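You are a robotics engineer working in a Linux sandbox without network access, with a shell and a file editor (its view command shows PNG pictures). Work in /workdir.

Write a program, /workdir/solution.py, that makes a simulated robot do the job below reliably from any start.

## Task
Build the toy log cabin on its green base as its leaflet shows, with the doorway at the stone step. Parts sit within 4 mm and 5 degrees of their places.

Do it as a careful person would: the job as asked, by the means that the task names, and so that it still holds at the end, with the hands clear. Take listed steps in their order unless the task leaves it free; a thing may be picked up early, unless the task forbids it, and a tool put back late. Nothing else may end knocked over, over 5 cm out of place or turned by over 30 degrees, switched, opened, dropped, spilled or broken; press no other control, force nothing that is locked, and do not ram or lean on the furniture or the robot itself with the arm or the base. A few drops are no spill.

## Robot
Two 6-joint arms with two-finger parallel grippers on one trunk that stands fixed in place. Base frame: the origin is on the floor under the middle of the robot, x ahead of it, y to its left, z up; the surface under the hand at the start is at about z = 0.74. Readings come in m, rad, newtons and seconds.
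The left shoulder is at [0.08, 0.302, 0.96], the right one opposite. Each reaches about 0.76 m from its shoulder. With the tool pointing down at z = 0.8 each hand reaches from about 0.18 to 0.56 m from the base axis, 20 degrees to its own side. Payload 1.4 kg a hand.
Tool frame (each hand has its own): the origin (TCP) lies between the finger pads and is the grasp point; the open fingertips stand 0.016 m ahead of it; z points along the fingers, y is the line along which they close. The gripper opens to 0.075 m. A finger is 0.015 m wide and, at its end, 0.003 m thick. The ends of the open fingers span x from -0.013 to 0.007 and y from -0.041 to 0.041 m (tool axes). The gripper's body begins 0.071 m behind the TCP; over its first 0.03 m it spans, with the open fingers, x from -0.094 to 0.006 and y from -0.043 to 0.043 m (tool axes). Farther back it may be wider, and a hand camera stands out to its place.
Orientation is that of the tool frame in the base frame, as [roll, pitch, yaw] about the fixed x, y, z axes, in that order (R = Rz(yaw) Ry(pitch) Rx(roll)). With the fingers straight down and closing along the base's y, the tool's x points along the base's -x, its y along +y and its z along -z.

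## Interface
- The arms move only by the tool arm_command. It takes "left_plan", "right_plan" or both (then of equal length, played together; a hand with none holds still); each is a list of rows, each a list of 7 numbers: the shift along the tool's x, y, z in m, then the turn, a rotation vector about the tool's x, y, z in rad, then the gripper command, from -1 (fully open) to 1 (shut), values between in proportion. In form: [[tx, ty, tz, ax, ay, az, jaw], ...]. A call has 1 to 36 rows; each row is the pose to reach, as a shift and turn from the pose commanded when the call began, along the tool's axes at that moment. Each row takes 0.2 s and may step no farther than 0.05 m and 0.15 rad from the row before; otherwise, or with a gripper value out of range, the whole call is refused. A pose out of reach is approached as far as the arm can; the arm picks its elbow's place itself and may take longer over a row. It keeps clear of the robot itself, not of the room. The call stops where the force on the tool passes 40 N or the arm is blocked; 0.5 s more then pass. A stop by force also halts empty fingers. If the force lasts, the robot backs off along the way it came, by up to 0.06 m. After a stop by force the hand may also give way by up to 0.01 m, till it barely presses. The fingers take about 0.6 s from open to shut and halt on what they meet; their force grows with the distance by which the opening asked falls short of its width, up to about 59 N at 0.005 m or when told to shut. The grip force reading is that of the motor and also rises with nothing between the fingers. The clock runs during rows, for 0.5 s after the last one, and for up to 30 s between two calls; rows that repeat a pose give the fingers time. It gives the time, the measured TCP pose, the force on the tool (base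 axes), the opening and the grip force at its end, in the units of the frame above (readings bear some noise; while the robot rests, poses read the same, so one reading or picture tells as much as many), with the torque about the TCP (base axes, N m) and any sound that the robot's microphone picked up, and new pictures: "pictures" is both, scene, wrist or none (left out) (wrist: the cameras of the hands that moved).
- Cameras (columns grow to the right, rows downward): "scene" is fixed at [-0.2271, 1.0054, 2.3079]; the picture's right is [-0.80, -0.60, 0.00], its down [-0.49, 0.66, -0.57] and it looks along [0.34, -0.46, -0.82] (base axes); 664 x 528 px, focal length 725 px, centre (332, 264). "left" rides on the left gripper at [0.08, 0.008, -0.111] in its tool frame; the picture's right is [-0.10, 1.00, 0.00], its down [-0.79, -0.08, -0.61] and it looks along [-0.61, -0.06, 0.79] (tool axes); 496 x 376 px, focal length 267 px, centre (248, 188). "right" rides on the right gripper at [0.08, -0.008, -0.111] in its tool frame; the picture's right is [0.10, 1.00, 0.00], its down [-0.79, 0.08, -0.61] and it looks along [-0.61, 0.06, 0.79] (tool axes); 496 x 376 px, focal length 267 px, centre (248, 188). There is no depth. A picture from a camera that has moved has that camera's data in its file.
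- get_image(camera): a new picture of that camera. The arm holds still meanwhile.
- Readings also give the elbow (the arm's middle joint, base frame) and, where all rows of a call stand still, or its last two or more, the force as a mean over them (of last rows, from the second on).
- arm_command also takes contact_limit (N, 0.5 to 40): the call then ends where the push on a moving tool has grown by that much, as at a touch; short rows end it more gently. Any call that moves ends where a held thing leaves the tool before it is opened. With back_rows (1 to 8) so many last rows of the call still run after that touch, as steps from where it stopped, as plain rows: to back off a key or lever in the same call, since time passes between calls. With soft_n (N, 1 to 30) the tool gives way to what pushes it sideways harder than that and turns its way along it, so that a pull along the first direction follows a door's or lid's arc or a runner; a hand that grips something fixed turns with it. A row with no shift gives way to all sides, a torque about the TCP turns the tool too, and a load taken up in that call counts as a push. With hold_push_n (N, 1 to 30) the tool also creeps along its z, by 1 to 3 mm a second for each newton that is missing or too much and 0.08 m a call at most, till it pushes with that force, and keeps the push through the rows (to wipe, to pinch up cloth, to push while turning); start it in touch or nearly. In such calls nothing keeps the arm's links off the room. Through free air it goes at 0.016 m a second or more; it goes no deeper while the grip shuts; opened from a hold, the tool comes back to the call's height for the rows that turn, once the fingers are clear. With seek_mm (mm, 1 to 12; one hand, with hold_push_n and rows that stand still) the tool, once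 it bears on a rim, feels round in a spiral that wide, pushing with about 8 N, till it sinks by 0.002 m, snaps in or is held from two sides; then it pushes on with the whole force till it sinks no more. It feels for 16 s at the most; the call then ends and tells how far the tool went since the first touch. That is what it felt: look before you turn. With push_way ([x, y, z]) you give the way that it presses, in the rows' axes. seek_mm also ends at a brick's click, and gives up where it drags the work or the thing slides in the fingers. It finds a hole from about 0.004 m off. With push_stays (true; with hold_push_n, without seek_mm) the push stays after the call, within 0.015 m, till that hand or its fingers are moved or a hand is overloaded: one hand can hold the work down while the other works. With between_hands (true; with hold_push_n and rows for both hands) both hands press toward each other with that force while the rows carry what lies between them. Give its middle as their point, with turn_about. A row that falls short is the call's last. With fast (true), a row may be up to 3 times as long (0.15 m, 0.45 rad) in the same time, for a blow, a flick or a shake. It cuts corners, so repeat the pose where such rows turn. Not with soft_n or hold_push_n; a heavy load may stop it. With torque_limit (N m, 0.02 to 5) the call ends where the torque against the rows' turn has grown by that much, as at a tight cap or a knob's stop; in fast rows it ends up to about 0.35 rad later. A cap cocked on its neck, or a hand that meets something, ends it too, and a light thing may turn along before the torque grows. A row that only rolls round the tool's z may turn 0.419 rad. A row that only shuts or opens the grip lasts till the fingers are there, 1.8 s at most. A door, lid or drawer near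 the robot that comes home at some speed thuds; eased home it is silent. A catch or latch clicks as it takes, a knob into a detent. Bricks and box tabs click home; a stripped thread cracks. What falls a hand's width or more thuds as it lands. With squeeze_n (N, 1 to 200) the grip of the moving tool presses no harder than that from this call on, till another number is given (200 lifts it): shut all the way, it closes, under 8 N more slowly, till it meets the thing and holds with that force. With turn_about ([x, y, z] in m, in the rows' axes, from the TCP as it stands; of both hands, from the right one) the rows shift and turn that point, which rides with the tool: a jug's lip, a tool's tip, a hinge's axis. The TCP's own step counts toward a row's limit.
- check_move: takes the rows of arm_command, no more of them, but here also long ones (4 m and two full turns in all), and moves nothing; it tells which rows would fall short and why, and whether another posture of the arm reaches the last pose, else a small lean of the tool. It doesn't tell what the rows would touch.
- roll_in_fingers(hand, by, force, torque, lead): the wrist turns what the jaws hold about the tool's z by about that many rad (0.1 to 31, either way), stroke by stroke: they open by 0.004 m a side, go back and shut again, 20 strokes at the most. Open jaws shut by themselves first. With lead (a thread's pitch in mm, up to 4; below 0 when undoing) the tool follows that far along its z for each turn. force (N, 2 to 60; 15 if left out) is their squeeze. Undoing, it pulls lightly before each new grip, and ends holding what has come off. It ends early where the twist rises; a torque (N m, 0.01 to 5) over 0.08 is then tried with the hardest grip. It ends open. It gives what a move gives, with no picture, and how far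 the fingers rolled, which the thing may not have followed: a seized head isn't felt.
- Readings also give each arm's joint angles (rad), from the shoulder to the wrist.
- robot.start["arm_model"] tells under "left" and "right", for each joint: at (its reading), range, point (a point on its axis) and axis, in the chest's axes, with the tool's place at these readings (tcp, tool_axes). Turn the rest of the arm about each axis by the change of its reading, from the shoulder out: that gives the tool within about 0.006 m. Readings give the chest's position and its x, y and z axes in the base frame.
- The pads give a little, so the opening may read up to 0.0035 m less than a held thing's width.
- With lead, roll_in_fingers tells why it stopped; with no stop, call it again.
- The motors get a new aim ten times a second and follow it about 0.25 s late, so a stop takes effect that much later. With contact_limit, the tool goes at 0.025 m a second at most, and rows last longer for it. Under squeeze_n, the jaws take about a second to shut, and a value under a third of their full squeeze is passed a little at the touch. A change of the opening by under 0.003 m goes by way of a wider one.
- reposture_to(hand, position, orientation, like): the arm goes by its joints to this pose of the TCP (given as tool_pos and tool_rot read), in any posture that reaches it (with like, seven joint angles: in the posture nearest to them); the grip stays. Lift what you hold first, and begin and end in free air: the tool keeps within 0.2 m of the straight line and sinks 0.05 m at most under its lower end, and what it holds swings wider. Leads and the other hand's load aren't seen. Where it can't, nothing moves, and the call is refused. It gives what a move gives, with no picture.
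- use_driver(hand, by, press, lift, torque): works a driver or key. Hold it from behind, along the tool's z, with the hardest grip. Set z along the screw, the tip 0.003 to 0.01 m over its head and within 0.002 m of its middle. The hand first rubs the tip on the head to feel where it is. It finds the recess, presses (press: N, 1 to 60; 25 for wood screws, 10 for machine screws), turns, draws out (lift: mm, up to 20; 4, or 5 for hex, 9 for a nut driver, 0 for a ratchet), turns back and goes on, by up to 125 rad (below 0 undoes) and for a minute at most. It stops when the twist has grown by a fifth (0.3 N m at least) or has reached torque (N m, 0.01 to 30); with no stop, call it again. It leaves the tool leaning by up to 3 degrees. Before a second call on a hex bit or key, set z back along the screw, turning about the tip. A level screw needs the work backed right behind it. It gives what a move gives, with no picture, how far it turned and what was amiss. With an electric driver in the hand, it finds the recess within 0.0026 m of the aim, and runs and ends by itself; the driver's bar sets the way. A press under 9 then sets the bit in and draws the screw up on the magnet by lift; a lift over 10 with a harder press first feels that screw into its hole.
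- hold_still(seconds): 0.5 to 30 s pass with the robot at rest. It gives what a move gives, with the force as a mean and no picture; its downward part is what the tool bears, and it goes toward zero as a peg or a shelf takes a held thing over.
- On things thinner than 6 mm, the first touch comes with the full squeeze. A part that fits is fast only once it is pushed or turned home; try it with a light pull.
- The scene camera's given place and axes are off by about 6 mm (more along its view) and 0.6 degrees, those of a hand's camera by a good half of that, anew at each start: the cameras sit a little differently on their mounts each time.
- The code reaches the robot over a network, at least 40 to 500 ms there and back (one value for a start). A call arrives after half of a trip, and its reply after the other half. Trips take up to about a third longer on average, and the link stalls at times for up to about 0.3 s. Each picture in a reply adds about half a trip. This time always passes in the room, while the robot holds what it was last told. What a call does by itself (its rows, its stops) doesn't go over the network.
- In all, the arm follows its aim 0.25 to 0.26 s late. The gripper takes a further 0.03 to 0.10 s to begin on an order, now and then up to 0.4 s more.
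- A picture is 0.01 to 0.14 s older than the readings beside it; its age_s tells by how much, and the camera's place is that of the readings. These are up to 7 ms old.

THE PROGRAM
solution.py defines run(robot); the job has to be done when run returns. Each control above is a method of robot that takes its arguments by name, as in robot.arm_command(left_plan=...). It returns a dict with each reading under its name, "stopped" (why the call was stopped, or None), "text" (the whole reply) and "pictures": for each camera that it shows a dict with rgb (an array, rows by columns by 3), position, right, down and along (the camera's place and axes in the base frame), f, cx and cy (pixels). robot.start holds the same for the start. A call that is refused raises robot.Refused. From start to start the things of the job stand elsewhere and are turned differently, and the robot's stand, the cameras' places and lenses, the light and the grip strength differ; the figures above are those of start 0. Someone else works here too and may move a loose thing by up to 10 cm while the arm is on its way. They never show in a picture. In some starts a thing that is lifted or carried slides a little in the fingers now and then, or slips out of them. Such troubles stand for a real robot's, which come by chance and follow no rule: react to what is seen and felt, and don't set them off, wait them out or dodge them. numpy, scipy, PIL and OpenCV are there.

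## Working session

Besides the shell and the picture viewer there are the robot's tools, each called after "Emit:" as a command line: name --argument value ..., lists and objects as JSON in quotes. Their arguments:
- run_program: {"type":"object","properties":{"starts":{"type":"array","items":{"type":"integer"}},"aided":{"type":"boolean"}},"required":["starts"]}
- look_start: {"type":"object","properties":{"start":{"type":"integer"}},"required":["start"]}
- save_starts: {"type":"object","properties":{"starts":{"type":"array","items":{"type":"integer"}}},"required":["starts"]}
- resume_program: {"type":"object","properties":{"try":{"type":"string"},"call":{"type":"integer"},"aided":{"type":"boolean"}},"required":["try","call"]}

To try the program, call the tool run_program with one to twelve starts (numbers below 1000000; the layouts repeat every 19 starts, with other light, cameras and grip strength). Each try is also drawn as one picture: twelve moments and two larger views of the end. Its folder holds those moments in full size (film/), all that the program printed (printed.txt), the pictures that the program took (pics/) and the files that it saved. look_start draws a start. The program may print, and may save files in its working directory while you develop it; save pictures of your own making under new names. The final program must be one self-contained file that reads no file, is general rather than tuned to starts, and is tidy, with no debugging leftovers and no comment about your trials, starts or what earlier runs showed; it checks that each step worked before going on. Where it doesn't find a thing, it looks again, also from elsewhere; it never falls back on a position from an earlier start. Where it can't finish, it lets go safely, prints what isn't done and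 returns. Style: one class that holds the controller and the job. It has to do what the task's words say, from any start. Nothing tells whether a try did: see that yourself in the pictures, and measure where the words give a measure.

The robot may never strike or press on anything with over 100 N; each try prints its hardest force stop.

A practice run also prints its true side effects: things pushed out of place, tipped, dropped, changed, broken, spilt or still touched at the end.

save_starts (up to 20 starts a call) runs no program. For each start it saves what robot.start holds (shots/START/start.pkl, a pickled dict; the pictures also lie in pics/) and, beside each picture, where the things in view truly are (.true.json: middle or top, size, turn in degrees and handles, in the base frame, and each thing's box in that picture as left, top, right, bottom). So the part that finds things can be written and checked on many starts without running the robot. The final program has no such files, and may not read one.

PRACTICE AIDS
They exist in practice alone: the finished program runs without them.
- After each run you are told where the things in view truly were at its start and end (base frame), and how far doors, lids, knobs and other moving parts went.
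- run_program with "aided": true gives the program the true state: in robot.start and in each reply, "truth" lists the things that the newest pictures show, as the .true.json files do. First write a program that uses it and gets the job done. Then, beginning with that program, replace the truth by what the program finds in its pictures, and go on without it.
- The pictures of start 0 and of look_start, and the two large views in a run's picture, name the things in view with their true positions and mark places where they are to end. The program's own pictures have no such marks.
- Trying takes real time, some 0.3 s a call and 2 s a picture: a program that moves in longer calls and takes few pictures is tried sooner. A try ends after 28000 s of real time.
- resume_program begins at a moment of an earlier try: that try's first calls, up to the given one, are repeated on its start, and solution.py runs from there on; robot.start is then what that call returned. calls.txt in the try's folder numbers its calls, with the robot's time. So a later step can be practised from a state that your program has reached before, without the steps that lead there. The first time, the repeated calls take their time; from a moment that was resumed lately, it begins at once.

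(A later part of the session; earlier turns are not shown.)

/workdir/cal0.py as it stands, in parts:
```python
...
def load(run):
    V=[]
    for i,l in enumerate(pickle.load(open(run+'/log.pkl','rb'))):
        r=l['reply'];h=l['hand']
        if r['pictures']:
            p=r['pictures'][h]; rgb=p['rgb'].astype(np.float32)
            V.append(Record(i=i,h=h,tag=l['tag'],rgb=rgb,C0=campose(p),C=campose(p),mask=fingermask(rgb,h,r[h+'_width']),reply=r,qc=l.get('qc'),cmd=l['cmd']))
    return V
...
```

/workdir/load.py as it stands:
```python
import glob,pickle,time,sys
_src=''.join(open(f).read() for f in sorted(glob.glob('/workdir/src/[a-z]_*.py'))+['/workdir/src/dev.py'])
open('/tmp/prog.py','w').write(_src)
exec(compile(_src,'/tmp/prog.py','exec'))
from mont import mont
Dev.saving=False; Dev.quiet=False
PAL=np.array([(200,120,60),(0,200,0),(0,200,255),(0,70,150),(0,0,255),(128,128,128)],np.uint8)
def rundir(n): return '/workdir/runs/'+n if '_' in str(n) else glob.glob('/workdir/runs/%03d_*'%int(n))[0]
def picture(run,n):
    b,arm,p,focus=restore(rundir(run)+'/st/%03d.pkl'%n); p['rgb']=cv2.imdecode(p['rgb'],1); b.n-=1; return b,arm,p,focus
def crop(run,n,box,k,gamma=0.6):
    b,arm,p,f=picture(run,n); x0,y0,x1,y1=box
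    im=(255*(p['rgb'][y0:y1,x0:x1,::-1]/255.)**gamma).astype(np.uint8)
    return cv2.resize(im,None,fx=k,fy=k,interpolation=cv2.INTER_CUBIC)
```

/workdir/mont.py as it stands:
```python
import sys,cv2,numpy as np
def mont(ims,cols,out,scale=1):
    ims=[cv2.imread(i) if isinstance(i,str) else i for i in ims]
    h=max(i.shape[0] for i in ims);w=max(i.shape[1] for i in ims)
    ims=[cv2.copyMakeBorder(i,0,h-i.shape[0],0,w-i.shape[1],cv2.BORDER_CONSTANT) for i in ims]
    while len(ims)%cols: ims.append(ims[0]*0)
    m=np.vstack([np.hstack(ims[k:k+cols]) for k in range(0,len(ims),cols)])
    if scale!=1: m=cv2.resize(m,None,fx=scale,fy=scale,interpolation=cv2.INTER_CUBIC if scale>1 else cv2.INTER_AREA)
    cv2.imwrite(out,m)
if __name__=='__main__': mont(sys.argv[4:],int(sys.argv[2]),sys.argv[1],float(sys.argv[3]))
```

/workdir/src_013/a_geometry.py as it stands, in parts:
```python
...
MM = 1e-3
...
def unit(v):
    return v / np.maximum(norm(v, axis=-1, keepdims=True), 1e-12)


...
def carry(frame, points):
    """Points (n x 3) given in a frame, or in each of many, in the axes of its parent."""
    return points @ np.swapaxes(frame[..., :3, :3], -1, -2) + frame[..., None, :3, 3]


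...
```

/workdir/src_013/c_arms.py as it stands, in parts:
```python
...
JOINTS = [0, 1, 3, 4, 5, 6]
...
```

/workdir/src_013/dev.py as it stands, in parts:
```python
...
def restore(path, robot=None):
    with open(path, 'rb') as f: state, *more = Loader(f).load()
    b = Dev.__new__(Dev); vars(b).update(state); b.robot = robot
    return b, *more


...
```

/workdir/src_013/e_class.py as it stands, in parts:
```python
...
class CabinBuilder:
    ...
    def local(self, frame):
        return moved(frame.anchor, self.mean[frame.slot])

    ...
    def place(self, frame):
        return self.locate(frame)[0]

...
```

```bash
cd /workdir && cat > drift.py <<'E'
from load import *
import re
def drift(run):
    d=rundir(run); files=sorted(glob.glob(d+'/st/seat*.pkl'),key=lambda f:int(f.split('_c')[-1][:-4]))+[d+'/end.pkl']
    last={}
    for f in files: last[f.split('/')[-1][:6]]=f
    for f in last.values():
        b=restore(f)[0]; row=[]
        for s in b.seats:
            for p in b.parts:
                if p.seat is s and p.parent is b.base:
                    e=(b.local(p)[:3,3]-s.place[:3,3])/MM; row.append('%s%+.1f%+.1f'%(p.kind[0],e[0],e[1]))
        if len(row) in (3,5,8,10,12,14,15,16,17,18) or 'end' in f: print(f.split('/')[-1][:6],' '.join(row))
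    B=b.place(b.base); print('left shoulder dir',unit(carry(inv(B),np.array([[.08,.3,.74]]))[0,:2]),'right',unit(carry(inv(B),np.array([[.08,-.3,.74]]))[0,:2]))
for r in sys.argv[1:]: print(r); drift(r)
E
python3 drift.py 013_start3 013_start1 013_start6 013_start8
```

```text
013_start3
seat03 l-0.2-0.3 s-0.6-0.7 s-0.5-0.1
seat05 l-0.1-0.4 s-0.5-0.9 s-0.4-0.4 m+0.5-1.2 m+0.5-1.5
seat08 l-0.0-0.5 s-0.6-0.9 s-0.2-0.5 m+0.1-1.0 m+0.6-1.4 l-0.6-1.2 s-0.4-2.0 s-0.3-1.6
seat10 l+0.0-0.5 s-0.6-0.9 s-0.1-0.5 m+0.0-1.1 m+0.5-1.4 l-0.2-1.4 s-0.3-1.8 s-0.3-1.5 m+1.0-1.9 m+0.2-2.5
seat12 l+0.0-0.5 s-0.6-0.8 s-0.1-0.5 m-0.0-1.1 m+0.5-1.4 l-0.2-1.7 s-0.1-2.0 s-0.4-1.6 m+0.2-1.9 m+0.0-2.4 l-0.7-2.0 l-0.6-2.9
seat13 l+0.1-0.6 s-0.6-0.8 s-0.0-0.6 m-0.0-1.2 m+0.5-1.4 l-0.0-1.7 s-0.0-2.0 s-0.4-1.7 m+0.2-2.1 m+0.1-2.7 l-0.9-2.2 l-0.2-3.1 g+1.5-2.4 g+3.1-3.3
seat14 l+0.1-0.6 s-0.6-0.8 s+0.0-0.6 m-0.0-1.2 m+0.5-1.4 l+0.0-1.7 s+0.0-2.0 s-0.4-1.7 m+0.3-2.1 m+0.1-2.7 l-0.9-2.2 l-0.1-3.0 g+2.1-2.6 g+1.2-3.4
seat15 l+0.2-0.7 s-0.6-0.7 s+0.0-0.6 m+0.1-1.1 m+0.5-1.4 l+0.1-1.7 s+0.1-2.0 s-0.3-1.6 m+0.4-2.0 m+0.2-2.6 l-0.8-1.9 l-0.1-2.9 g+2.0-2.3 g+1.7-2.9 r+2.0-2.8 r+2.3-3.6 r+2.9-2.4
seat16 l+0.2-0.8 s-0.6-0.8 s+0.0-0.6 m+0.1-1.2 m+0.5-1.4 l+0.1-1.7 s+0.0-2.0 s-0.3-1.7 m+0.4-2.0 m+0.2-2.6 l-0.8-2.0 l-0.1-3.0 g+2.2-2.5 g+1.6-3.2 r+2.0-2.8 r+1.6-3.0
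seat17 l+0.2-0.8 s-0.5-0.8 s+0.0-0.6 m+0.1-1.1 m+0.5-1.4 l+0.1-1.7 s+0.1-2.0 s-0.3-1.7 m+0.3-2.0 m+0.2-2.6 l-0.8-1.9 l-0.1-3.0 g+2.1-2.4 g+1.5-3.2 r+2.0-2.9 r+1.6-2.7 r+2.6-2.1
end.pk l+0.2-0.7 s-0.6-0.7 s+0.0-0.6 m+0.1-1.1 m+0.5-1.4 l+0.1-1.7 s+0.1-2.0 s-0.3-1.6 m+0.4-2.0 m+0.2-2.6 l-0.8-1.9 l-0.1-2.9 g+2.0-2.3 g+1.7-2.9 r+2.0-2.8 r+2.3-3.6 r+2.9-2.4
left shoulder dir [-0.5 -0.8] right [ 0.7 -0.7]
013_start1
seat03 s+0.6+0.4 l+1.0-1.2 s+0.6-1.2
seat05 s+0.5+0.4 l+0.8-0.4 s+0.6-0.9 m+1.4+0.5 m+0.6+0.4
seat08 s+0.5+0.4 l+0.8-0.1 s+0.5-0.3 m+1.3+0.5 m+0.6+0.5 s+2.3-0.3 l+1.3-0.4 s+1.5-0.5
seat10 s+0.4+0.4 l+0.7-0.0 s+0.5-0.2 m+1.4+0.5 m+0.6+0.5 s+1.7-0.7 l+1.4-0.7 s+1.4-0.5 m+1.7+0.2 m+1.9+0.1
seat12 s+0.5+0.4 l+0.8+0.1 s+0.6-0.1 m+1.4+0.5 m+0.7+0.6 s+1.9-0.6 l+1.5-0.5 s+1.6-0.4 m+1.9+0.3 m+1.9+0.3 l+3.0-0.8 l+1.9-0.7
seat14 s+0.4+0.5 l+0.7+0.2 s+0.6-0.1 m+1.4+0.5 m+0.6+0.6 s+1.8-0.5 l+1.4-0.4 s+1.6-0.3 m+1.8+0.3 m+1.9+0.3 l+2.9-0.6 l+1.9-0.6 g+2.2-0.0 g+3.1+0.9
seat15 s+0.5+0.5 l+0.7+0.2 s+0.5+0.0 m+1.3+0.4 m+0.8+0.5 s+1.9-0.2 l+1.4-0.4 s+1.6-0.3 m+1.7+0.1 m+1.9+0.3 l+2.8-0.1 l+1.8-0.3 g+2.0-0.1 g+3.2+1.5 r+2.9+0.3 r+5.1+0.7
seat16 s+0.4+0.5 l+0.7+0.2 s+0.5+0.0 m+1.3+0.4 m+0.8+0.5 s+1.9-0.2 l+1.4-0.4 s+1.6-0.3 m+1.7+0.1 m+1.9+0.3 l+2.8-0.1 l+1.8-0.3 g+2.0-0.1 g+3.2+1.6 r+2.9+0.3 r+2.9+1.3
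end.pk s+0.4+0.5 l+0.7+0.2 s+0.5+0.0 m+1.3+0.4 m+0.8+0.5 s+1.9-0.2 l+1.4-0.4 s+1.6-0.3 m+1.7+0.1 m+1.9+0.3 l+2.8-0.1 l+1.8-0.3 g+2.0-0.1 g+3.2+1.6 r+2.9+0.3 r+2.9+1.3
left shoulder dir [ 0.9 -0.4] right [0.5 0.8]
013_start6
seat03 s-1.2+0.5 s+0.1+0.1 l-0.6-0.1
seat05 s-0.9+0.4 s+0.2+0.1 l-0.2-0.0 m-0.2+0.6 m-0.4+0.8
seat08 s-0.6+0.2 s+0.5+0.1 l-0.1+0.1 m+0.1+0.1 m-0.4+0.6 s+1.4-0.3 s-0.5+1.5 l+0.6+0.8
seat10 s-0.6+0.2 s+0.4+0.1 l-0.1+0.2 m-0.1+0.1 m-0.4+0.6 s+0.6-0.3 s+0.4+1.8 l+0.1+0.6 m-0.3+1.2 m-0.3+1.9
seat12 s-0.6+0.2 s+0.4+0.1 l-0.1+0.2 m-0.1+0.1 m-0.4+0.6 s+0.7-0.1 s+0.6+1.4 l+0.2+0.7 m-0.2+1.3 m+0.2+1.7 l+1.4+1.5 l+0.9+1.8
seat14 s-0.6+0.2 s+0.4+0.1 l-0.1+0.2 m-0.2+0.1 m-0.4+0.6 s+0.7+0.1 s+0.5+1.4 l+0.1+0.8 m+0.0+1.5 m+0.3+1.8 l+1.2+1.6 l+1.1+1.8 g-0.3+2.1 g+1.0+2.0
end.pk s-0.6+0.2 s+0.4+0.1 l-0.1+0.2 m-0.3+0.1 m-0.4+0.6 s+0.7+0.7 s+0.5+1.4 l+0.1+0.8 m-0.0+1.5 m+0.3+1.8 l+1.1+1.9 l+1.1+1.9 g-0.1+2.4 g+0.9+2.3
left shoulder dir [0.8 0.6] right [-0.3  1. ]
013_start8
seat03 l-0.4-0.2 s-0.4-0.8 s+0.0-0.7
seat08 l-0.6-0.4 s-0.6-0.8 s-0.4-0.7 m-0.9-1.6 m-0.7-1.5 l-0.7-1.8 s-0.1-2.4 s-0.9-1.5
end.pk l-0.6-0.4 s-0.6-0.8 s-0.4-0.7 m-0.9-1.6 m-0.7-1.5 l-0.7-1.8 s-0.1-2.4 s-0.9-1.5
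left shoulder dir [-0.8 -0.6] right [ 0.9 -0.5]
```

```bash
cd /workdir && L() { awk -v a=$2 -v b=$3 '{split($1,x,"c"); if (x[2]>=a && x[2]<=b) print}' runs/$1/log.txt; }; L 013_start8 51 60 | cut -c1-190; echo ...; L 013_start8 103 130 | cut -c1-150; python3 - <<'E'
from mont import mont
R='runs/013_start8/st/%03d.jpg'
mont([R%n for n in (36,37,38,62,177,178)],2,'v/a.png',0.8)
E
```

```text
c51 p34 drive 5 [-1 -1 -1  1  0 -1] [  0.4   9.2 -13.9   9.7  -0.   -1.6] 
c51 p35 fit han:0.28 bas:0.77 lon:0.83 roo:0.82
c51 p35 seen left 0.4s [-0.5 -0.5 -0.2  0.   0.1  0.2]
c51 p35 seated long log [-1.1 -0.7  0.3  0.   0.7  0.2] [0.978, -0.361] 0.83
c51 p35 survey 0 18
c51 p35 plan long log left 15.6 [0.179, 0.198] (70, 0, 0, -10, -24, 0) [0.39, 0.32]
c51 p35 travel 4 0
c52 p35 drive 15 [-1  1  1 -1 -1  1] [ 2.4  2.5 -1.6 -6.5  2.4  5.4] 
c52 p36 fit han:0.06 bas:0.71 lon:0.49 lon:0.24
c52 p36 refit long log 0.36 [3.4 1.7 0.  0.3 0.  1.1]
c52 p36 refit long log 0.57 [ 2.9  0.4  0.   0.1 -0.   0. ]
c52 p36 refit long log 0.21 [-5.   0.4  0.  -0.1  0.   0.2]
c52 p36 refit long log 0.56 [ 3.5  0.4  0.   0.1 -0.   0. ]
c52 p36 seen left 1.8s [-0.7  2.2  0.  -0.4  0.  -0.1]
c52 p36 miss [ 4.5 -3.6  2.   0.4  0.5  0.7] [ 0.6 -0.9  0.3  0.1  0.2  0.2]
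c52 p36 miss [ 4.5 -3.6  2.   0.4  0.5  0.7] [ 0.6 -0.9  0.3  0.1  0.2  0.2]
c52 p36 miss [-0.4 -3.8 31.4  0.4  0.5  0.7] [-0.2 -1.9 20.9  0.2  0.2  0.4]
c53 p36 drive 6 [ 1  1  1 -1 -1  1] [-2.9 -6.  -4.8  6.1  3.6  1.4] 
c53 p36 miss [ 0.5 -0.6  2.8  0.1 -0.   0.1] [ 0.2 -0.3  1.9  0.  -0.   0.1]
c54 p36 drive 2 [ 0  0  1 -1 -1  0] [-0.  -0.  -5.   3.5  1.7 -0. ] 
c54 p36 miss [ 0.9 -0.6  1.4  0.1  0.3  0. ] [ 0.3 -0.3  0.9  0.   0.1  0. ]
c54 p36 miss [ 0.9 -0.6  1.4  0.1  0.3  0. ] [ 0.3 -0.3  0.9  0.   0.1  0. ]
c55 p36 gripped 20.1 of 21.0
c56 p36 drive 6 [-1 -1 -1  1  1 -1] [ -3.8  -3.2  11.7 -17.   -4.1   0.9] 
c56 p37 fit han:0.04 bas:0.86 lon:0.23 lon:0.41
c56 p37 refit long log 0.66 [ 2.8 -0.7  2.2  1.2  2.1  0.9]
c56 p37 refit long log 0.63 [ 2.6 -0.6  2.1  2.3  1.7  0.6]
c56 p37 refit long log 0.11 [-5.  -0.7  2.3  2.3  2.   0.7]
c56 p37 seen left 1.8s [ 1.2 -0.   0.3  0.   0.2 -0.3] held [ 0.8 -0.7  1.6  3.6  1.6  1. ]
c56 p37 travel 27 46
c57 p37 STOP stopped in row 22 (left hand): the held thing left the tool; the commanded pose is now the measured one []
c58 p37 drive 33 [-1  1  1 -1 -1  1] [ 384.3 -333.5 -393.6  842.4   67.  -384.4] True
c58 p37 SLIPPED
c59 p37 forget long log
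c60 p37 drive 4 [ 1 -1  1 -1 -1  1] [-2.8 -1.3 -1.3 -3.2  1.8 -4.8] 
c60 p38 fit han:0.54 bas:0.47/0.04 roo:0.95 roo:0.94 rid:1.0 sho:0.98 chi:0.9/0.06 lon:0.76
c60 p38 new long log 0.97 0.59 0
c60 p38 new long log 0.99 0.97 1
c60 p38 seen left 1.1s [ 0.2  0.5 -0.8  0.4 -0.  -0.1]
c60 p38 survey 221 17
c60 p38 travel 1 0
...
c103 p60 gripped 20.0 of 21.0
c104 p60 drive 6 [ 1 -1 -1  1 -1  1] [ 5.   2.5 13.3  1.6 -9.1 -1.4] 
c104 p61 fit han:0.7 lon:0.68 med:0.76 med:0.15 gab:0.94 med:0.59
c104 p61 refit medium log 0.66 [ 4.5  0.  -1.3 10.8 -0.8  0. ]
c104 p61 refit medium log 0.17 [-0.8 -0.   0.9  0.2  0.   0. ]
c104 p61 refit medium log 0.09 [-5.  -0.   0.7 -0.9 -0.7 -0. ]
c104 p61 seen right 1.3s [ 0.2 -0.5 -0.2  0.  -0.   0.3] held [ 0.4  0.6  3.4 -1.8  3.1 -0.7]
c104 p61 travel 5 0
c105 p61 drive 24 [ 1  1 -1 -1 -1  1] [ 16.8 -14.   19.5 -10.7 -21.6  -1.3] 
c105 p62 fit han:0.85 bas:0.65 lon:0.97 lon:1.0/0.06 roo:0.92 sho:0.98 lon:0.85 sho:0.96 med:0.08 lon:0.71/0.05
c105 p62 refit medium log 0.81 [-5.2  0.1 -0.  -0.3  2.6 -0.4]
c105 p62 refit medium log 0.09 [ 0.1  0.2  1.3 -0.2  1.6 -0.4]
c105 p62 refit medium log 0.94 [-5.   0.3  2.2 -1.7  1.2 -0.3]
c105 p62 seen right 2.1s [-1.3  1.3  0.2 -0.1 -0.4  0.2] held [ 0.   0.3  2.2 -1.7  1.2 -0.3]
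c105 p62 miss [ 14.7  -4.9 -12.3   0.4  -1.1  -0.9] [24.7 -1.2 -6.2  0.6 -2.2 -1.3]
c105 p62 miss [ 14.7  -4.9 -12.3   0.4  -1.1  -0.9] [24.7 -1.2 -6.2  0.6 -2.2 -1.3]
c106 p62 drive 5 [-1  1  0 -1  1 -1] [ 11.4  -9.7  -0.    1.1 -20.6   0.1] 
c106 p62 miss [ 5.5 -5.4 -4.6 -0.6 -0.5 -0.6] [ 9.3 -5.5 -2.3 -0.  -0.9 -0.9]
c107 p62 drive 2 [-1  1  0  0  1  1] [  6.1  -8.9   0.   -0.  -13.7  -3.1] 
c107 p62 miss [ 4.8 -1.8 -2.7  0.1 -0.5 -0.1] [ 7.7 -1.3 -1.3  0.1 -0.7 -0.2]
c108 p62 drive 2 [-1  1  0 -1  1 -1] [ 4.8 -2.4  0.  -4.1 -7.7  0.1] 
c108 p62 miss [ 2.5 -2.1 -0.3 -0.3 -0.3 -0.3] [ 3.7 -2.8 -0.2 -0.1 -0.3 -0.5]
c109 p62 drive 2 [-1  0  0  0  1  0] [ 4.  -0.   0.   0.  -5.3  0. ] 
c109 p62 miss [ 4.   1.   1.   0.3 -0.6 -0.2] [ 5.4  1.   0.5  0.1 -0.5 -0.4]
c110 p62 drive 2 [ 0  0 -1  0  1  1] [  0.   -0.   11.9  -0.  -13.   -3.3] 
c110 p62 miss [ 5.1  0.1  1.   0.4 -0.4 -0.2] [ 7.  -0.4  0.5  0.1 -0.3 -0.3]
c111 p62 drive 2 [-1  0  0 -1  0 -1] [ 2.5  0.  -0.  -0.2 -0.  -2. ] 
c111 p62 miss [ 1.5  0.1  1.8 -0.2 -0.3 -0.3] [ 1.6 -0.7  0.9 -0.1 -0.1 -0.5]
c112 p62 drive 2 [0 0 0 0 1 1] [ 0.  -0.   0.  -0.  -8.7 -5.3] 
c113 p62 drive 1 [0 0 0 0 0 0] [ 0. -0.  0.  0. -0. -0.] 
c113 p63 fit han:0.85 bas:0.69 lon:0.94 roo:0.99 sho:0.96 lon:0.9 sho:0.96 med:0.94 lon:0.78
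c113 p63 seen right 0.6s [-1.6 -0.2  1.1  0.1 -0.1  0.1] held [ 0.1  0.2  0.2 -0.3  0.5 -0.1]
c113 p63 miss [ 2.6 -1.4  3.8 -1.1  0.5 -0.6] [ 2.5 -3.8  1.9 -0.5  0.9 -1. ]
c113 p63 miss [ 2.6 -1.4  3.8 -1.1  0.5 -0.6] [ 2.5 -3.8  1.9 -0.5  0.9 -1. ]
c114 p63 drive 2 [-1 -1  0  1 -1 -1] [  2.9  -9.1  -0.    0.4 -16.7   0.2] 
c114 p63 miss [ 2.4 -4.1 -4.5 -2.6 -0.3 -0. ] [ 4.8 -3.8 -2.3 -0.7 -0.7  0. ]
c115 p63 drive 2 [0 1 0 0 1 1] [  0.   -9.    0.   -0.  -13.3   4.8] 
c115 p63 miss [ 4.3 -2.5 -2.3 -1.7 -0.   0.2] [ 6.8 -2.4 -1.1 -0.5 -0.2  0.3]
c116 p63 drive 2 [-1  1  0 -1  0 -1] [ 7.  -0.6 -0.   5.  -0.   7.9] 
c116 p63 miss [ 2.9 -1.6 -0.7 -1.8 -0.2 -0.1] [ 4.4 -2.  -0.3 -0.6 -0.2 -0.1]
c117 p63 drive 2 [0 0 0 0 1 1] [  0.   -0.    0.   -0.  -13.2  -1.9] 
c117 p63 miss [ 3.1 -1.8 -0.8 -1.6  0.2  0.1] [ 4.7 -2.2 -0.4 -0.5  0.2  0.2]
c118 p63 drive 2 [-1  0  0 -1  0 -1] [ 3.4  0.  -0.  -2.6 -0.   1.7] 
c118 p63 miss [ 1.2 -1.6 -0.  -2.   0.2 -0.1] [ 1.7 -2.3 -0.  -0.7  0.2 -0.2]
c119 p63 drive 2 [0 0 0 0 1 0] [  0.   -0.    0.   -0.  -10.8   0. ] 
c119 p63 miss [ 3.2 -1.8  0.1 -1.9  0.2 -0.4] [ 4.5 -2.6  0.  -0.6  0.2 -0.6]
c120 p63 drive 2 [-1  0  0  0  0  0] [ 3.8  0.   0.   0.  -0.  -0. ] 
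c121 p63 drive 1 [0 0 0 0 0 0] [ 0. -0.  0.  0. -0.  0.] 
c121 p64 fit han:0.83 bas:0.67 lon:0.98 roo:0.98 sho:0.99 lon:0.92 sho:1.0 med:0.94 lon:0.73
c121 p64 seen right 0.6s [-0.4  0.2 -0.  -0.1 -0.   0. ] held [ 0.1  0.3  0.2 -0.3  0.5 -0.1]
c121 p64 miss [ 4.2 -1.4  0.6 -1.9 -0.2 -0.3] [ 5.8 -2.3  0.3 -0.7 -0.2 -0.6]
c121 p64 miss [ 4.2 -1.4  0.6 -1.9 -0.2 -0.3] [ 5.8 -2.3  0.3 -0.7 -0.2 -0.6]
c122 p64 drive 2 [-1  0  0 -1  0 -1] [ 5.   0.   0.  -5.9 -0.   1. ] 
c122 p64 miss [ 2.5 -1.5  1.7 -2.3 -0.3 -0.2] [ 3.  -2.9  0.9 -0.8 -0.1 -0.3]
c123 p64 drive 2 [ 0 -1  0  1  1  1] [ 0.   1.2  0.   3.2 -8.8  0.9] 
c123 p64 miss [ 3.7 -0.8  0.  -1.7  0.   0. ] [ 5.2 -1.2  0.  -0.6  0.   0.1]
c124 p64 drive 2 [-1  0  0 -1  0 -1] [ 3.7  0.   0.  -2.1 -0.   2.5] 
c124 p64 miss [ 2.1 -0.3  1.4 -2.  -0.  -0.1] [ 2.6 -1.2  0.7 -0.7  0.1 -0.2]
c125 p64 drive 2 [ 0 -1  0  0  1  1] [  0.   -9.4   0.   -0.  -11.   -2.2] 
c125 p64 miss [ 2.2 -3.5 -3.6 -2.6  0.6 -0.1] [ 4.2 -3.3 -1.8 -0.7  0.3 -0.2]
c126 p64 drive 2 [-1  1  0  0  0 -1] [ 5.3 -5.9  0.   0.  -0.   1.4] 
c126 p64 miss [ 4.2  1.4 -0.4 -1.9 -0.2 -0.2] [ 6.2  2.2 -0.2 -0.6 -0.2 -0.3]
c127 p64 drive 2 [ 0  0  0 -1  1  1] [  0.   -0.    0.   -0.7 -12.    3.8] 
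c127 p64 miss [ 4.  -1.1  0.6 -2.2  0.4  0.2] [ 5.5 -1.9  0.3 -0.7  0.5  0.3]
c128 p64 drive 2 [-1  0  0 -1  0 -1] [ 4.6  0.   0.   2.  -0.   0.8] 
c129 p64 drive 1 [0 0 0 0 0 0] [ 0. -0.  0. -0. -0. -0.] 
c129 p65 fit han:0.84 bas:0.65 lon:0.97 roo:0.98 sho:0.99 lon:0.93 sho:1.0 med:0.94 lon:0.73
c129 p65 seen right 0.6s [-0.7  0.2  0.2  0.  -0.2 -0. ] held [ 0.1  0.2  0.2 -0.3  0.5 -0.1]
c129 p65 miss [ 3.9 -0.9  1.2 -2.4  0.3 -0.5] [ 5.1 -1.9  0.6 -0.8  0.4 -0.9]
c130 p65 drive 4 [ 0 -1 -1  1  0  0] [ 0.  -6.7  3.3 -1.4 -0.  -0. ] 
c130 p66 fit han:0.82 bas:0.64 lon:0.93 roo:0.96 sho:0.99 lon:0.9 sho:0.99 med:0.94 lon:0.78
c130 p66 seen right 0.5s [ 0.9 -0.8  0.2  0.2  0.2  0.1] held [ 0.1  0.3  0.2 -0.3  0.5 -0.1]
c130 p66 miss [ 7.3 -2.  -4.2 -2.5  0.  -0.8] [11.9 -0.4 -2.1 -0.7 -0.4 -1.2]
c130 p66 miss [ 7.3 -2.  -4.2 -2.5  0.  -0.8] [11.9 -0.4 -2.1 -0.7 -0.4 -1.2]
```

View /workdir/v/a.png

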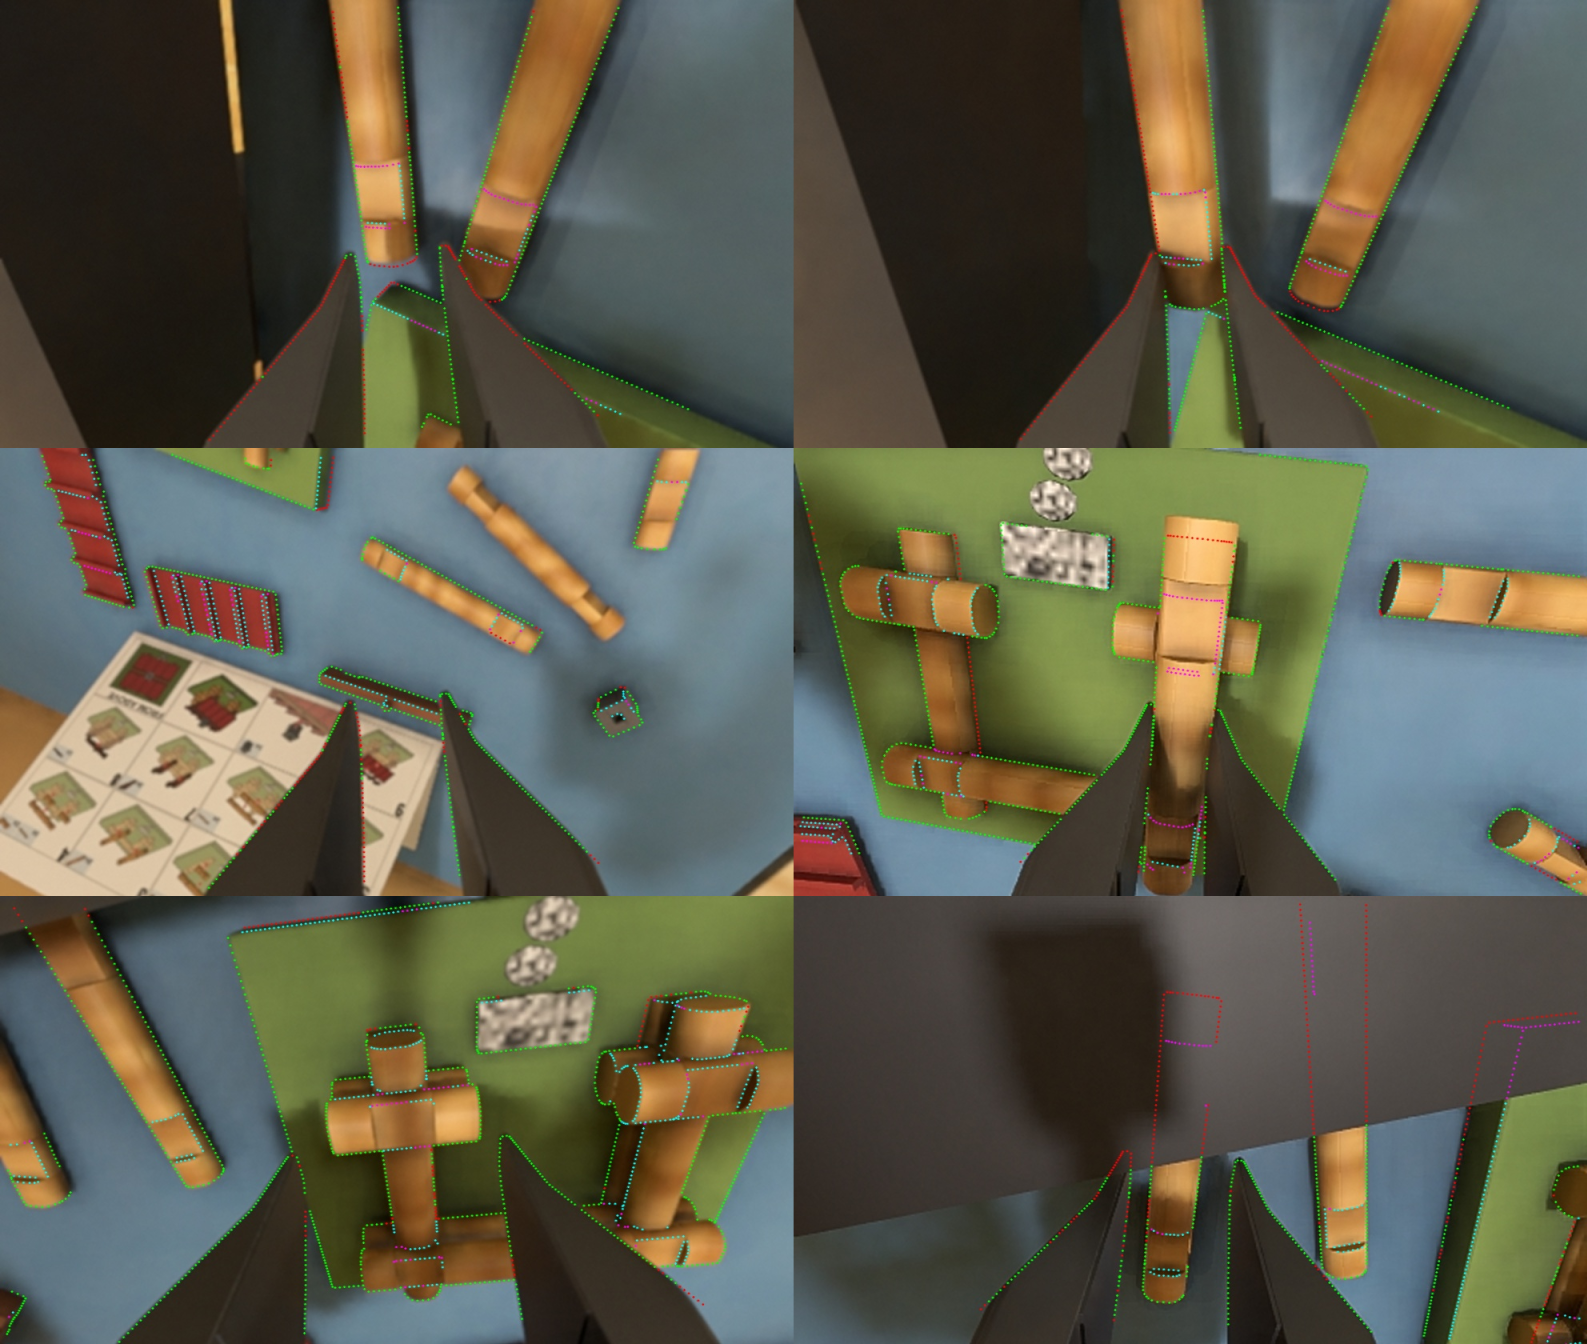

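```bash
cd /workdir && python3 - <<'E'
from load import *
c=pickle.load(open('runs/013_start8/calls.pkl','rb'))
for n in (101,104,105,106,119): print(n,c[n-1][1],c[n-1][3]['text'][:900],'\n')
b=restore('runs/013_start8/end.pkl')[0]
np.set_printoptions(precision=3)
for n in list(range(99,108))+[119,120]:
    r=c[n-1][3]; print(n,np.array(r['right_joint angles'])[JOINTS],r['right_tool_pos'],r['right_contact_force'],r['right_moment'])
E
grep -E "^c(99|10[0-5]) " runs/013_start8/log.txt | grep -E "drive|travel"
```

```text
101 arm_command clock: 369.5
left_tool_pos: [0.2628, 0.3595, 0.9594]
left_tool_rot: [-3.125, 0.002, -2.974]
left_contact_force: [5.6, -0.1, 2.3]
left_mean force: [6.18, -0.06, 1.65]
left_moment: [-0.04, -0.16, 0.08]
left_width: 0.0664
left_grasp_force: 0.0
left_joint angles: [-0.276, -0.059, 0.0, 1.965, 1.237, 1.553, -0.108]
left_elbow: [0.0643, 0.3025, 1.2233]
right_tool_pos: [0.2244, -0.3858, 0.7945]
right_tool_rot: [3.138, -0.241, 3.051]
right_contact_force: [1.3, 0.5, 2.5]
right_mean force: [1.3, 1.08, 2.96]
right_moment: [0.16, 0.06, -0.12]
right_width: 0.0361
right_grasp_force: 0.0
right_joint angles: [-0.365, 0.365, 0.0, 2.295, 0.716, 1.632, -0.265]
right_elbow: [0.1702, -0.3411, 1.2073]
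right joints allow a turn about the tool's z of: [1.92, -1.745]
chest position: [0.0001, -0.0, 0.9601]
chest axes: [[1.0, 0.0, 0.0], [0.0, 1.0, 0.0], [0.0, 0.0, 1.0]] 

104 arm_command clock: 375.9
left_tool_pos: [0.2622, 0.3595, 0.9594]
left_tool_rot: [-3.125, 0.0, -2.972]
left_contact_force: [6.0, 0.0, 1.0]
left_moment: [-0.06, -0.12, 0.12]
left_width: 0.0664
left_grasp_force: 0.0
left_joint angles: [-0.278, -0.061, 0.0, 1.967, 1.237, 1.553, -0.108]
left_elbow: [0.0643, 0.3025, 1.2233]
right_tool_pos: [0.2239, -0.3819, 0.7974]
right_tool_rot: [3.126, -0.26, 3.046]
right_contact_force: [-1.7, -1.2, -3.9]
right_moment: [-0.11, -0.08, 0.08]
right_width: 0.02
right_grasp_force: 27.2
right_joint angles: [-0.358, 0.368, 0.0, 2.281, 0.745, 1.621, -0.253]
right_elbow: [0.1681, -0.3383, 1.2066]
right joints allow a turn about the tool's z of: [2.443, -1.92]
chest position: [0.0001, -0.0, 0.9601]
chest axes: [[1.0, 0.0, 0.0], [0.0, 1.0, 0.0], [0.0, 0.0, 1.0]] 

105 arm_command clock: 383.1
left_tool_pos: [0.2615, 0.3596, 0.9589]
left_tool_rot: [-3.124, -0.002, -2.972]
left_contact_force: [4.9, 0.2, 1.2]
left_mean force: [5.23, 0.24, 1.25]
left_moment: [-0.07, -0.14, 0.11]
left_width: 0.0664
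left_grasp_force: 0.1
left_joint angles: [-0.278, -0.061, 0.0, 1.969, 1.237, 1.555, -0.108]
left_elbow: [0.0649, 0.3012, 1.2228]
right_tool_pos: [0.2836, 0.0407, 0.8199]
right_tool_rot: [-2.934, -0.244, 2.962]
right_contact_force: [-9.2, -12.2, 0.6]
right_mean force: [-9.57, -11.09, -0.34]
right_moment: [-0.15, 0.03, 0.08]
right_width: 0.02
right_grasp_force: 27.0
right_joint angles: [0.859, 1.059, 0.0, 0.956, 1.429, 1.471, 0.998]
right_elbow: [0.2237, -0.1118, 1.089]
right joints allow a turn about the tool's z of: [1.047, -0.873]
chest position: [0.0001, -0.0, 0.9601]
chest axes: [[1.0, 0.0, 0.0], [0.0, 1.0, 0.0], [0.0, 0.0, 1.0]] 

106 arm_command clock: 387.1
left_tool_pos: [0.2611, 0.3597, 0.9588]
left_tool_rot: [-3.124, -0.004, -2.972]
left_contact_force: [4.1, -0.1, 0.6]
left_moment: [-0.09, -0.18, 0.13]
left_width: 0.0664
left_grasp_force: 0.1
left_joint angles: [-0.279, -0.063, 0.0, 1.97, 1.237, 1.555, -0.11]
left_elbow: [0.0617, 0.3, 1.2203]
right_tool_pos: [0.2931, 0.0396, 0.8113]
right_tool_rot: [-2.951, -0.234, 2.963]
right_contact_force: [-2.8, -1.8, 3.2]
right_moment: [-0.06, 0.11, -0.16]
right_width: 0.02
right_grasp_force: 27.2
right_joint angles: [0.841, 1.075, 0.0, 0.956, 1.396, 1.477, 0.984]
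right_elbow: [0.2298, -0.114, 1.0872]
right joints allow a turn about the tool's z of: [1.047, -3.142]
chest position: [0.0001, -0.0, 0.9601]
chest axes: [[1.0, 0.0, 0.0], [0.0, 1.0, 0.0], [0.0, 0.0, 1.0]] 

119 arm_command clock: 402.1
left_tool_pos: [0.2601, 0.3599, 0.9588]
left_tool_rot: [-3.126, -0.005, -2.972]
left_contact_force: [3.6, -0.3, 1.3]
left_moment: [-0.08, -0.15, 0.1]
left_width: 0.0664
left_grasp_force: 0.0
left_joint angles: [-0.279, -0.063, 0.0, 1.972, 1.239, 1.555, -0.11]
left_elbow: [0.0617, 0.3, 1.2203]
right_tool_pos: [0.294, 0.0368, 0.808]
right_tool_rot: [-2.96, -0.23, 2.961]
right_contact_force: [8.4, 8.6, -1.3]
right_moment: [0.02, 0.15, -0.04]
right_width: 0.02
right_grasp_force: 26.8
right_joint angles: [0.836, 1.058, 0.0, 0.998, 1.361, 1.475, 0.981]
right_elbow: [0.2296, -0.1138, 1.0891]
right joints allow a turn about the tool's z of: [1.047, -3.142]
chest position: [0.0001, -0.0, 0.9601]
chest axes: [[1.0, 0.0, 0.0], [0.0, 1.0, 0.0], [0.0, 0.0, 1.0]] 

99 [-0.262 -0.021  1.951  1.267  1.569 -0.03 ] [0.2603, -0.3547, 0.9565] [2.5, -1.8, 1.1] [0.07, 0.05, 0.09]
100 [-0.262 -0.023  1.951  1.267  1.569 -0.028] [0.2599, -0.3545, 0.9566] [2.8, -1.5, 0.3] [0.06, 0.03, 0.06]
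101 [-0.365  0.365  2.295  0.716  1.632 -0.265] [0.2244, -0.3858, 0.7945] [1.3, 0.5, 2.5] [0.16, 0.06, -0.12]
102 [-0.37   0.482  2.295  0.595  1.639 -0.258] [0.2287, -0.3894, 0.7632] [0.9, 1.5, 4.1] [0.16, 0.1, 0.07]
103 [-0.365  0.483  2.295  0.595  1.637 -0.26 ] [0.2293, -0.3882, 0.7631] [1.7, -1.4, -0.3] [-0.01, -0.04, -0.02]
104 [-0.358  0.368  2.281  0.745  1.621 -0.253] [0.2239, -0.3819, 0.7974] [-1.7, -1.2, -3.9] [-0.11, -0.08, 0.08]
105 [0.859 1.059 0.956 1.429 1.471 0.998] [0.2836, 0.0407, 0.8199] [-9.2, -12.2, 0.6] [-0.15, 0.03, 0.08]
106 [0.841 1.075 0.956 1.396 1.477 0.984] [0.2931, 0.0396, 0.8113] [-2.8, -1.8, 3.2] [-0.06, 0.11, -0.16]
107 [0.838 1.075 0.965 1.396 1.487 0.991] [0.294, 0.0358, 0.809] [-4.7, -2.3, 2.0] [0.1, 0.09, 0.08]
119 [0.836 1.058 0.998 1.361 1.475 0.981] [0.294, 0.0368, 0.808] [8.4, 8.6, -1.3] [0.02, 0.15, -0.04]
120 [0.829 1.059 1.    1.363 1.468 0.981] [0.2946, 0.0352, 0.8075] [7.1, 8.6, -0.7] [-0.09, -0.09, 0.01]
c99 p58 drive 5 [ 0 -1 -1  1  0  0] [-0.  -2.8  1.4  0.9  0.  -0. ] 
c99 p59 travel 1 0
c100 p59 drive 17 [-1 -1  1  1  1 -1] [ 9.7 -3.  -0.4 -0.2 -1.4 17.3] 
c100 p59 travel 1 0
c101 p59 drive 10 [-1  1  1 -1  1 -1] [ 4.9 -4.2 14.7  6.8 -5.2 -2.2] 
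c102 p60 drive 6 [-1  1  0 -1  1  1] [ 5.5 -2.5  0.   5.9 -5.4 -2.8] 
c104 p60 drive 6 [ 1 -1 -1  1 -1  1] [ 5.   2.5 13.3  1.6 -9.1 -1.4] 
c104 p61 travel 5 0
c105 p61 drive 24 [ 1  1 -1 -1 -1  1] [ 16.8 -14.   19.5 -10.7 -21.6  -1.3] 
```

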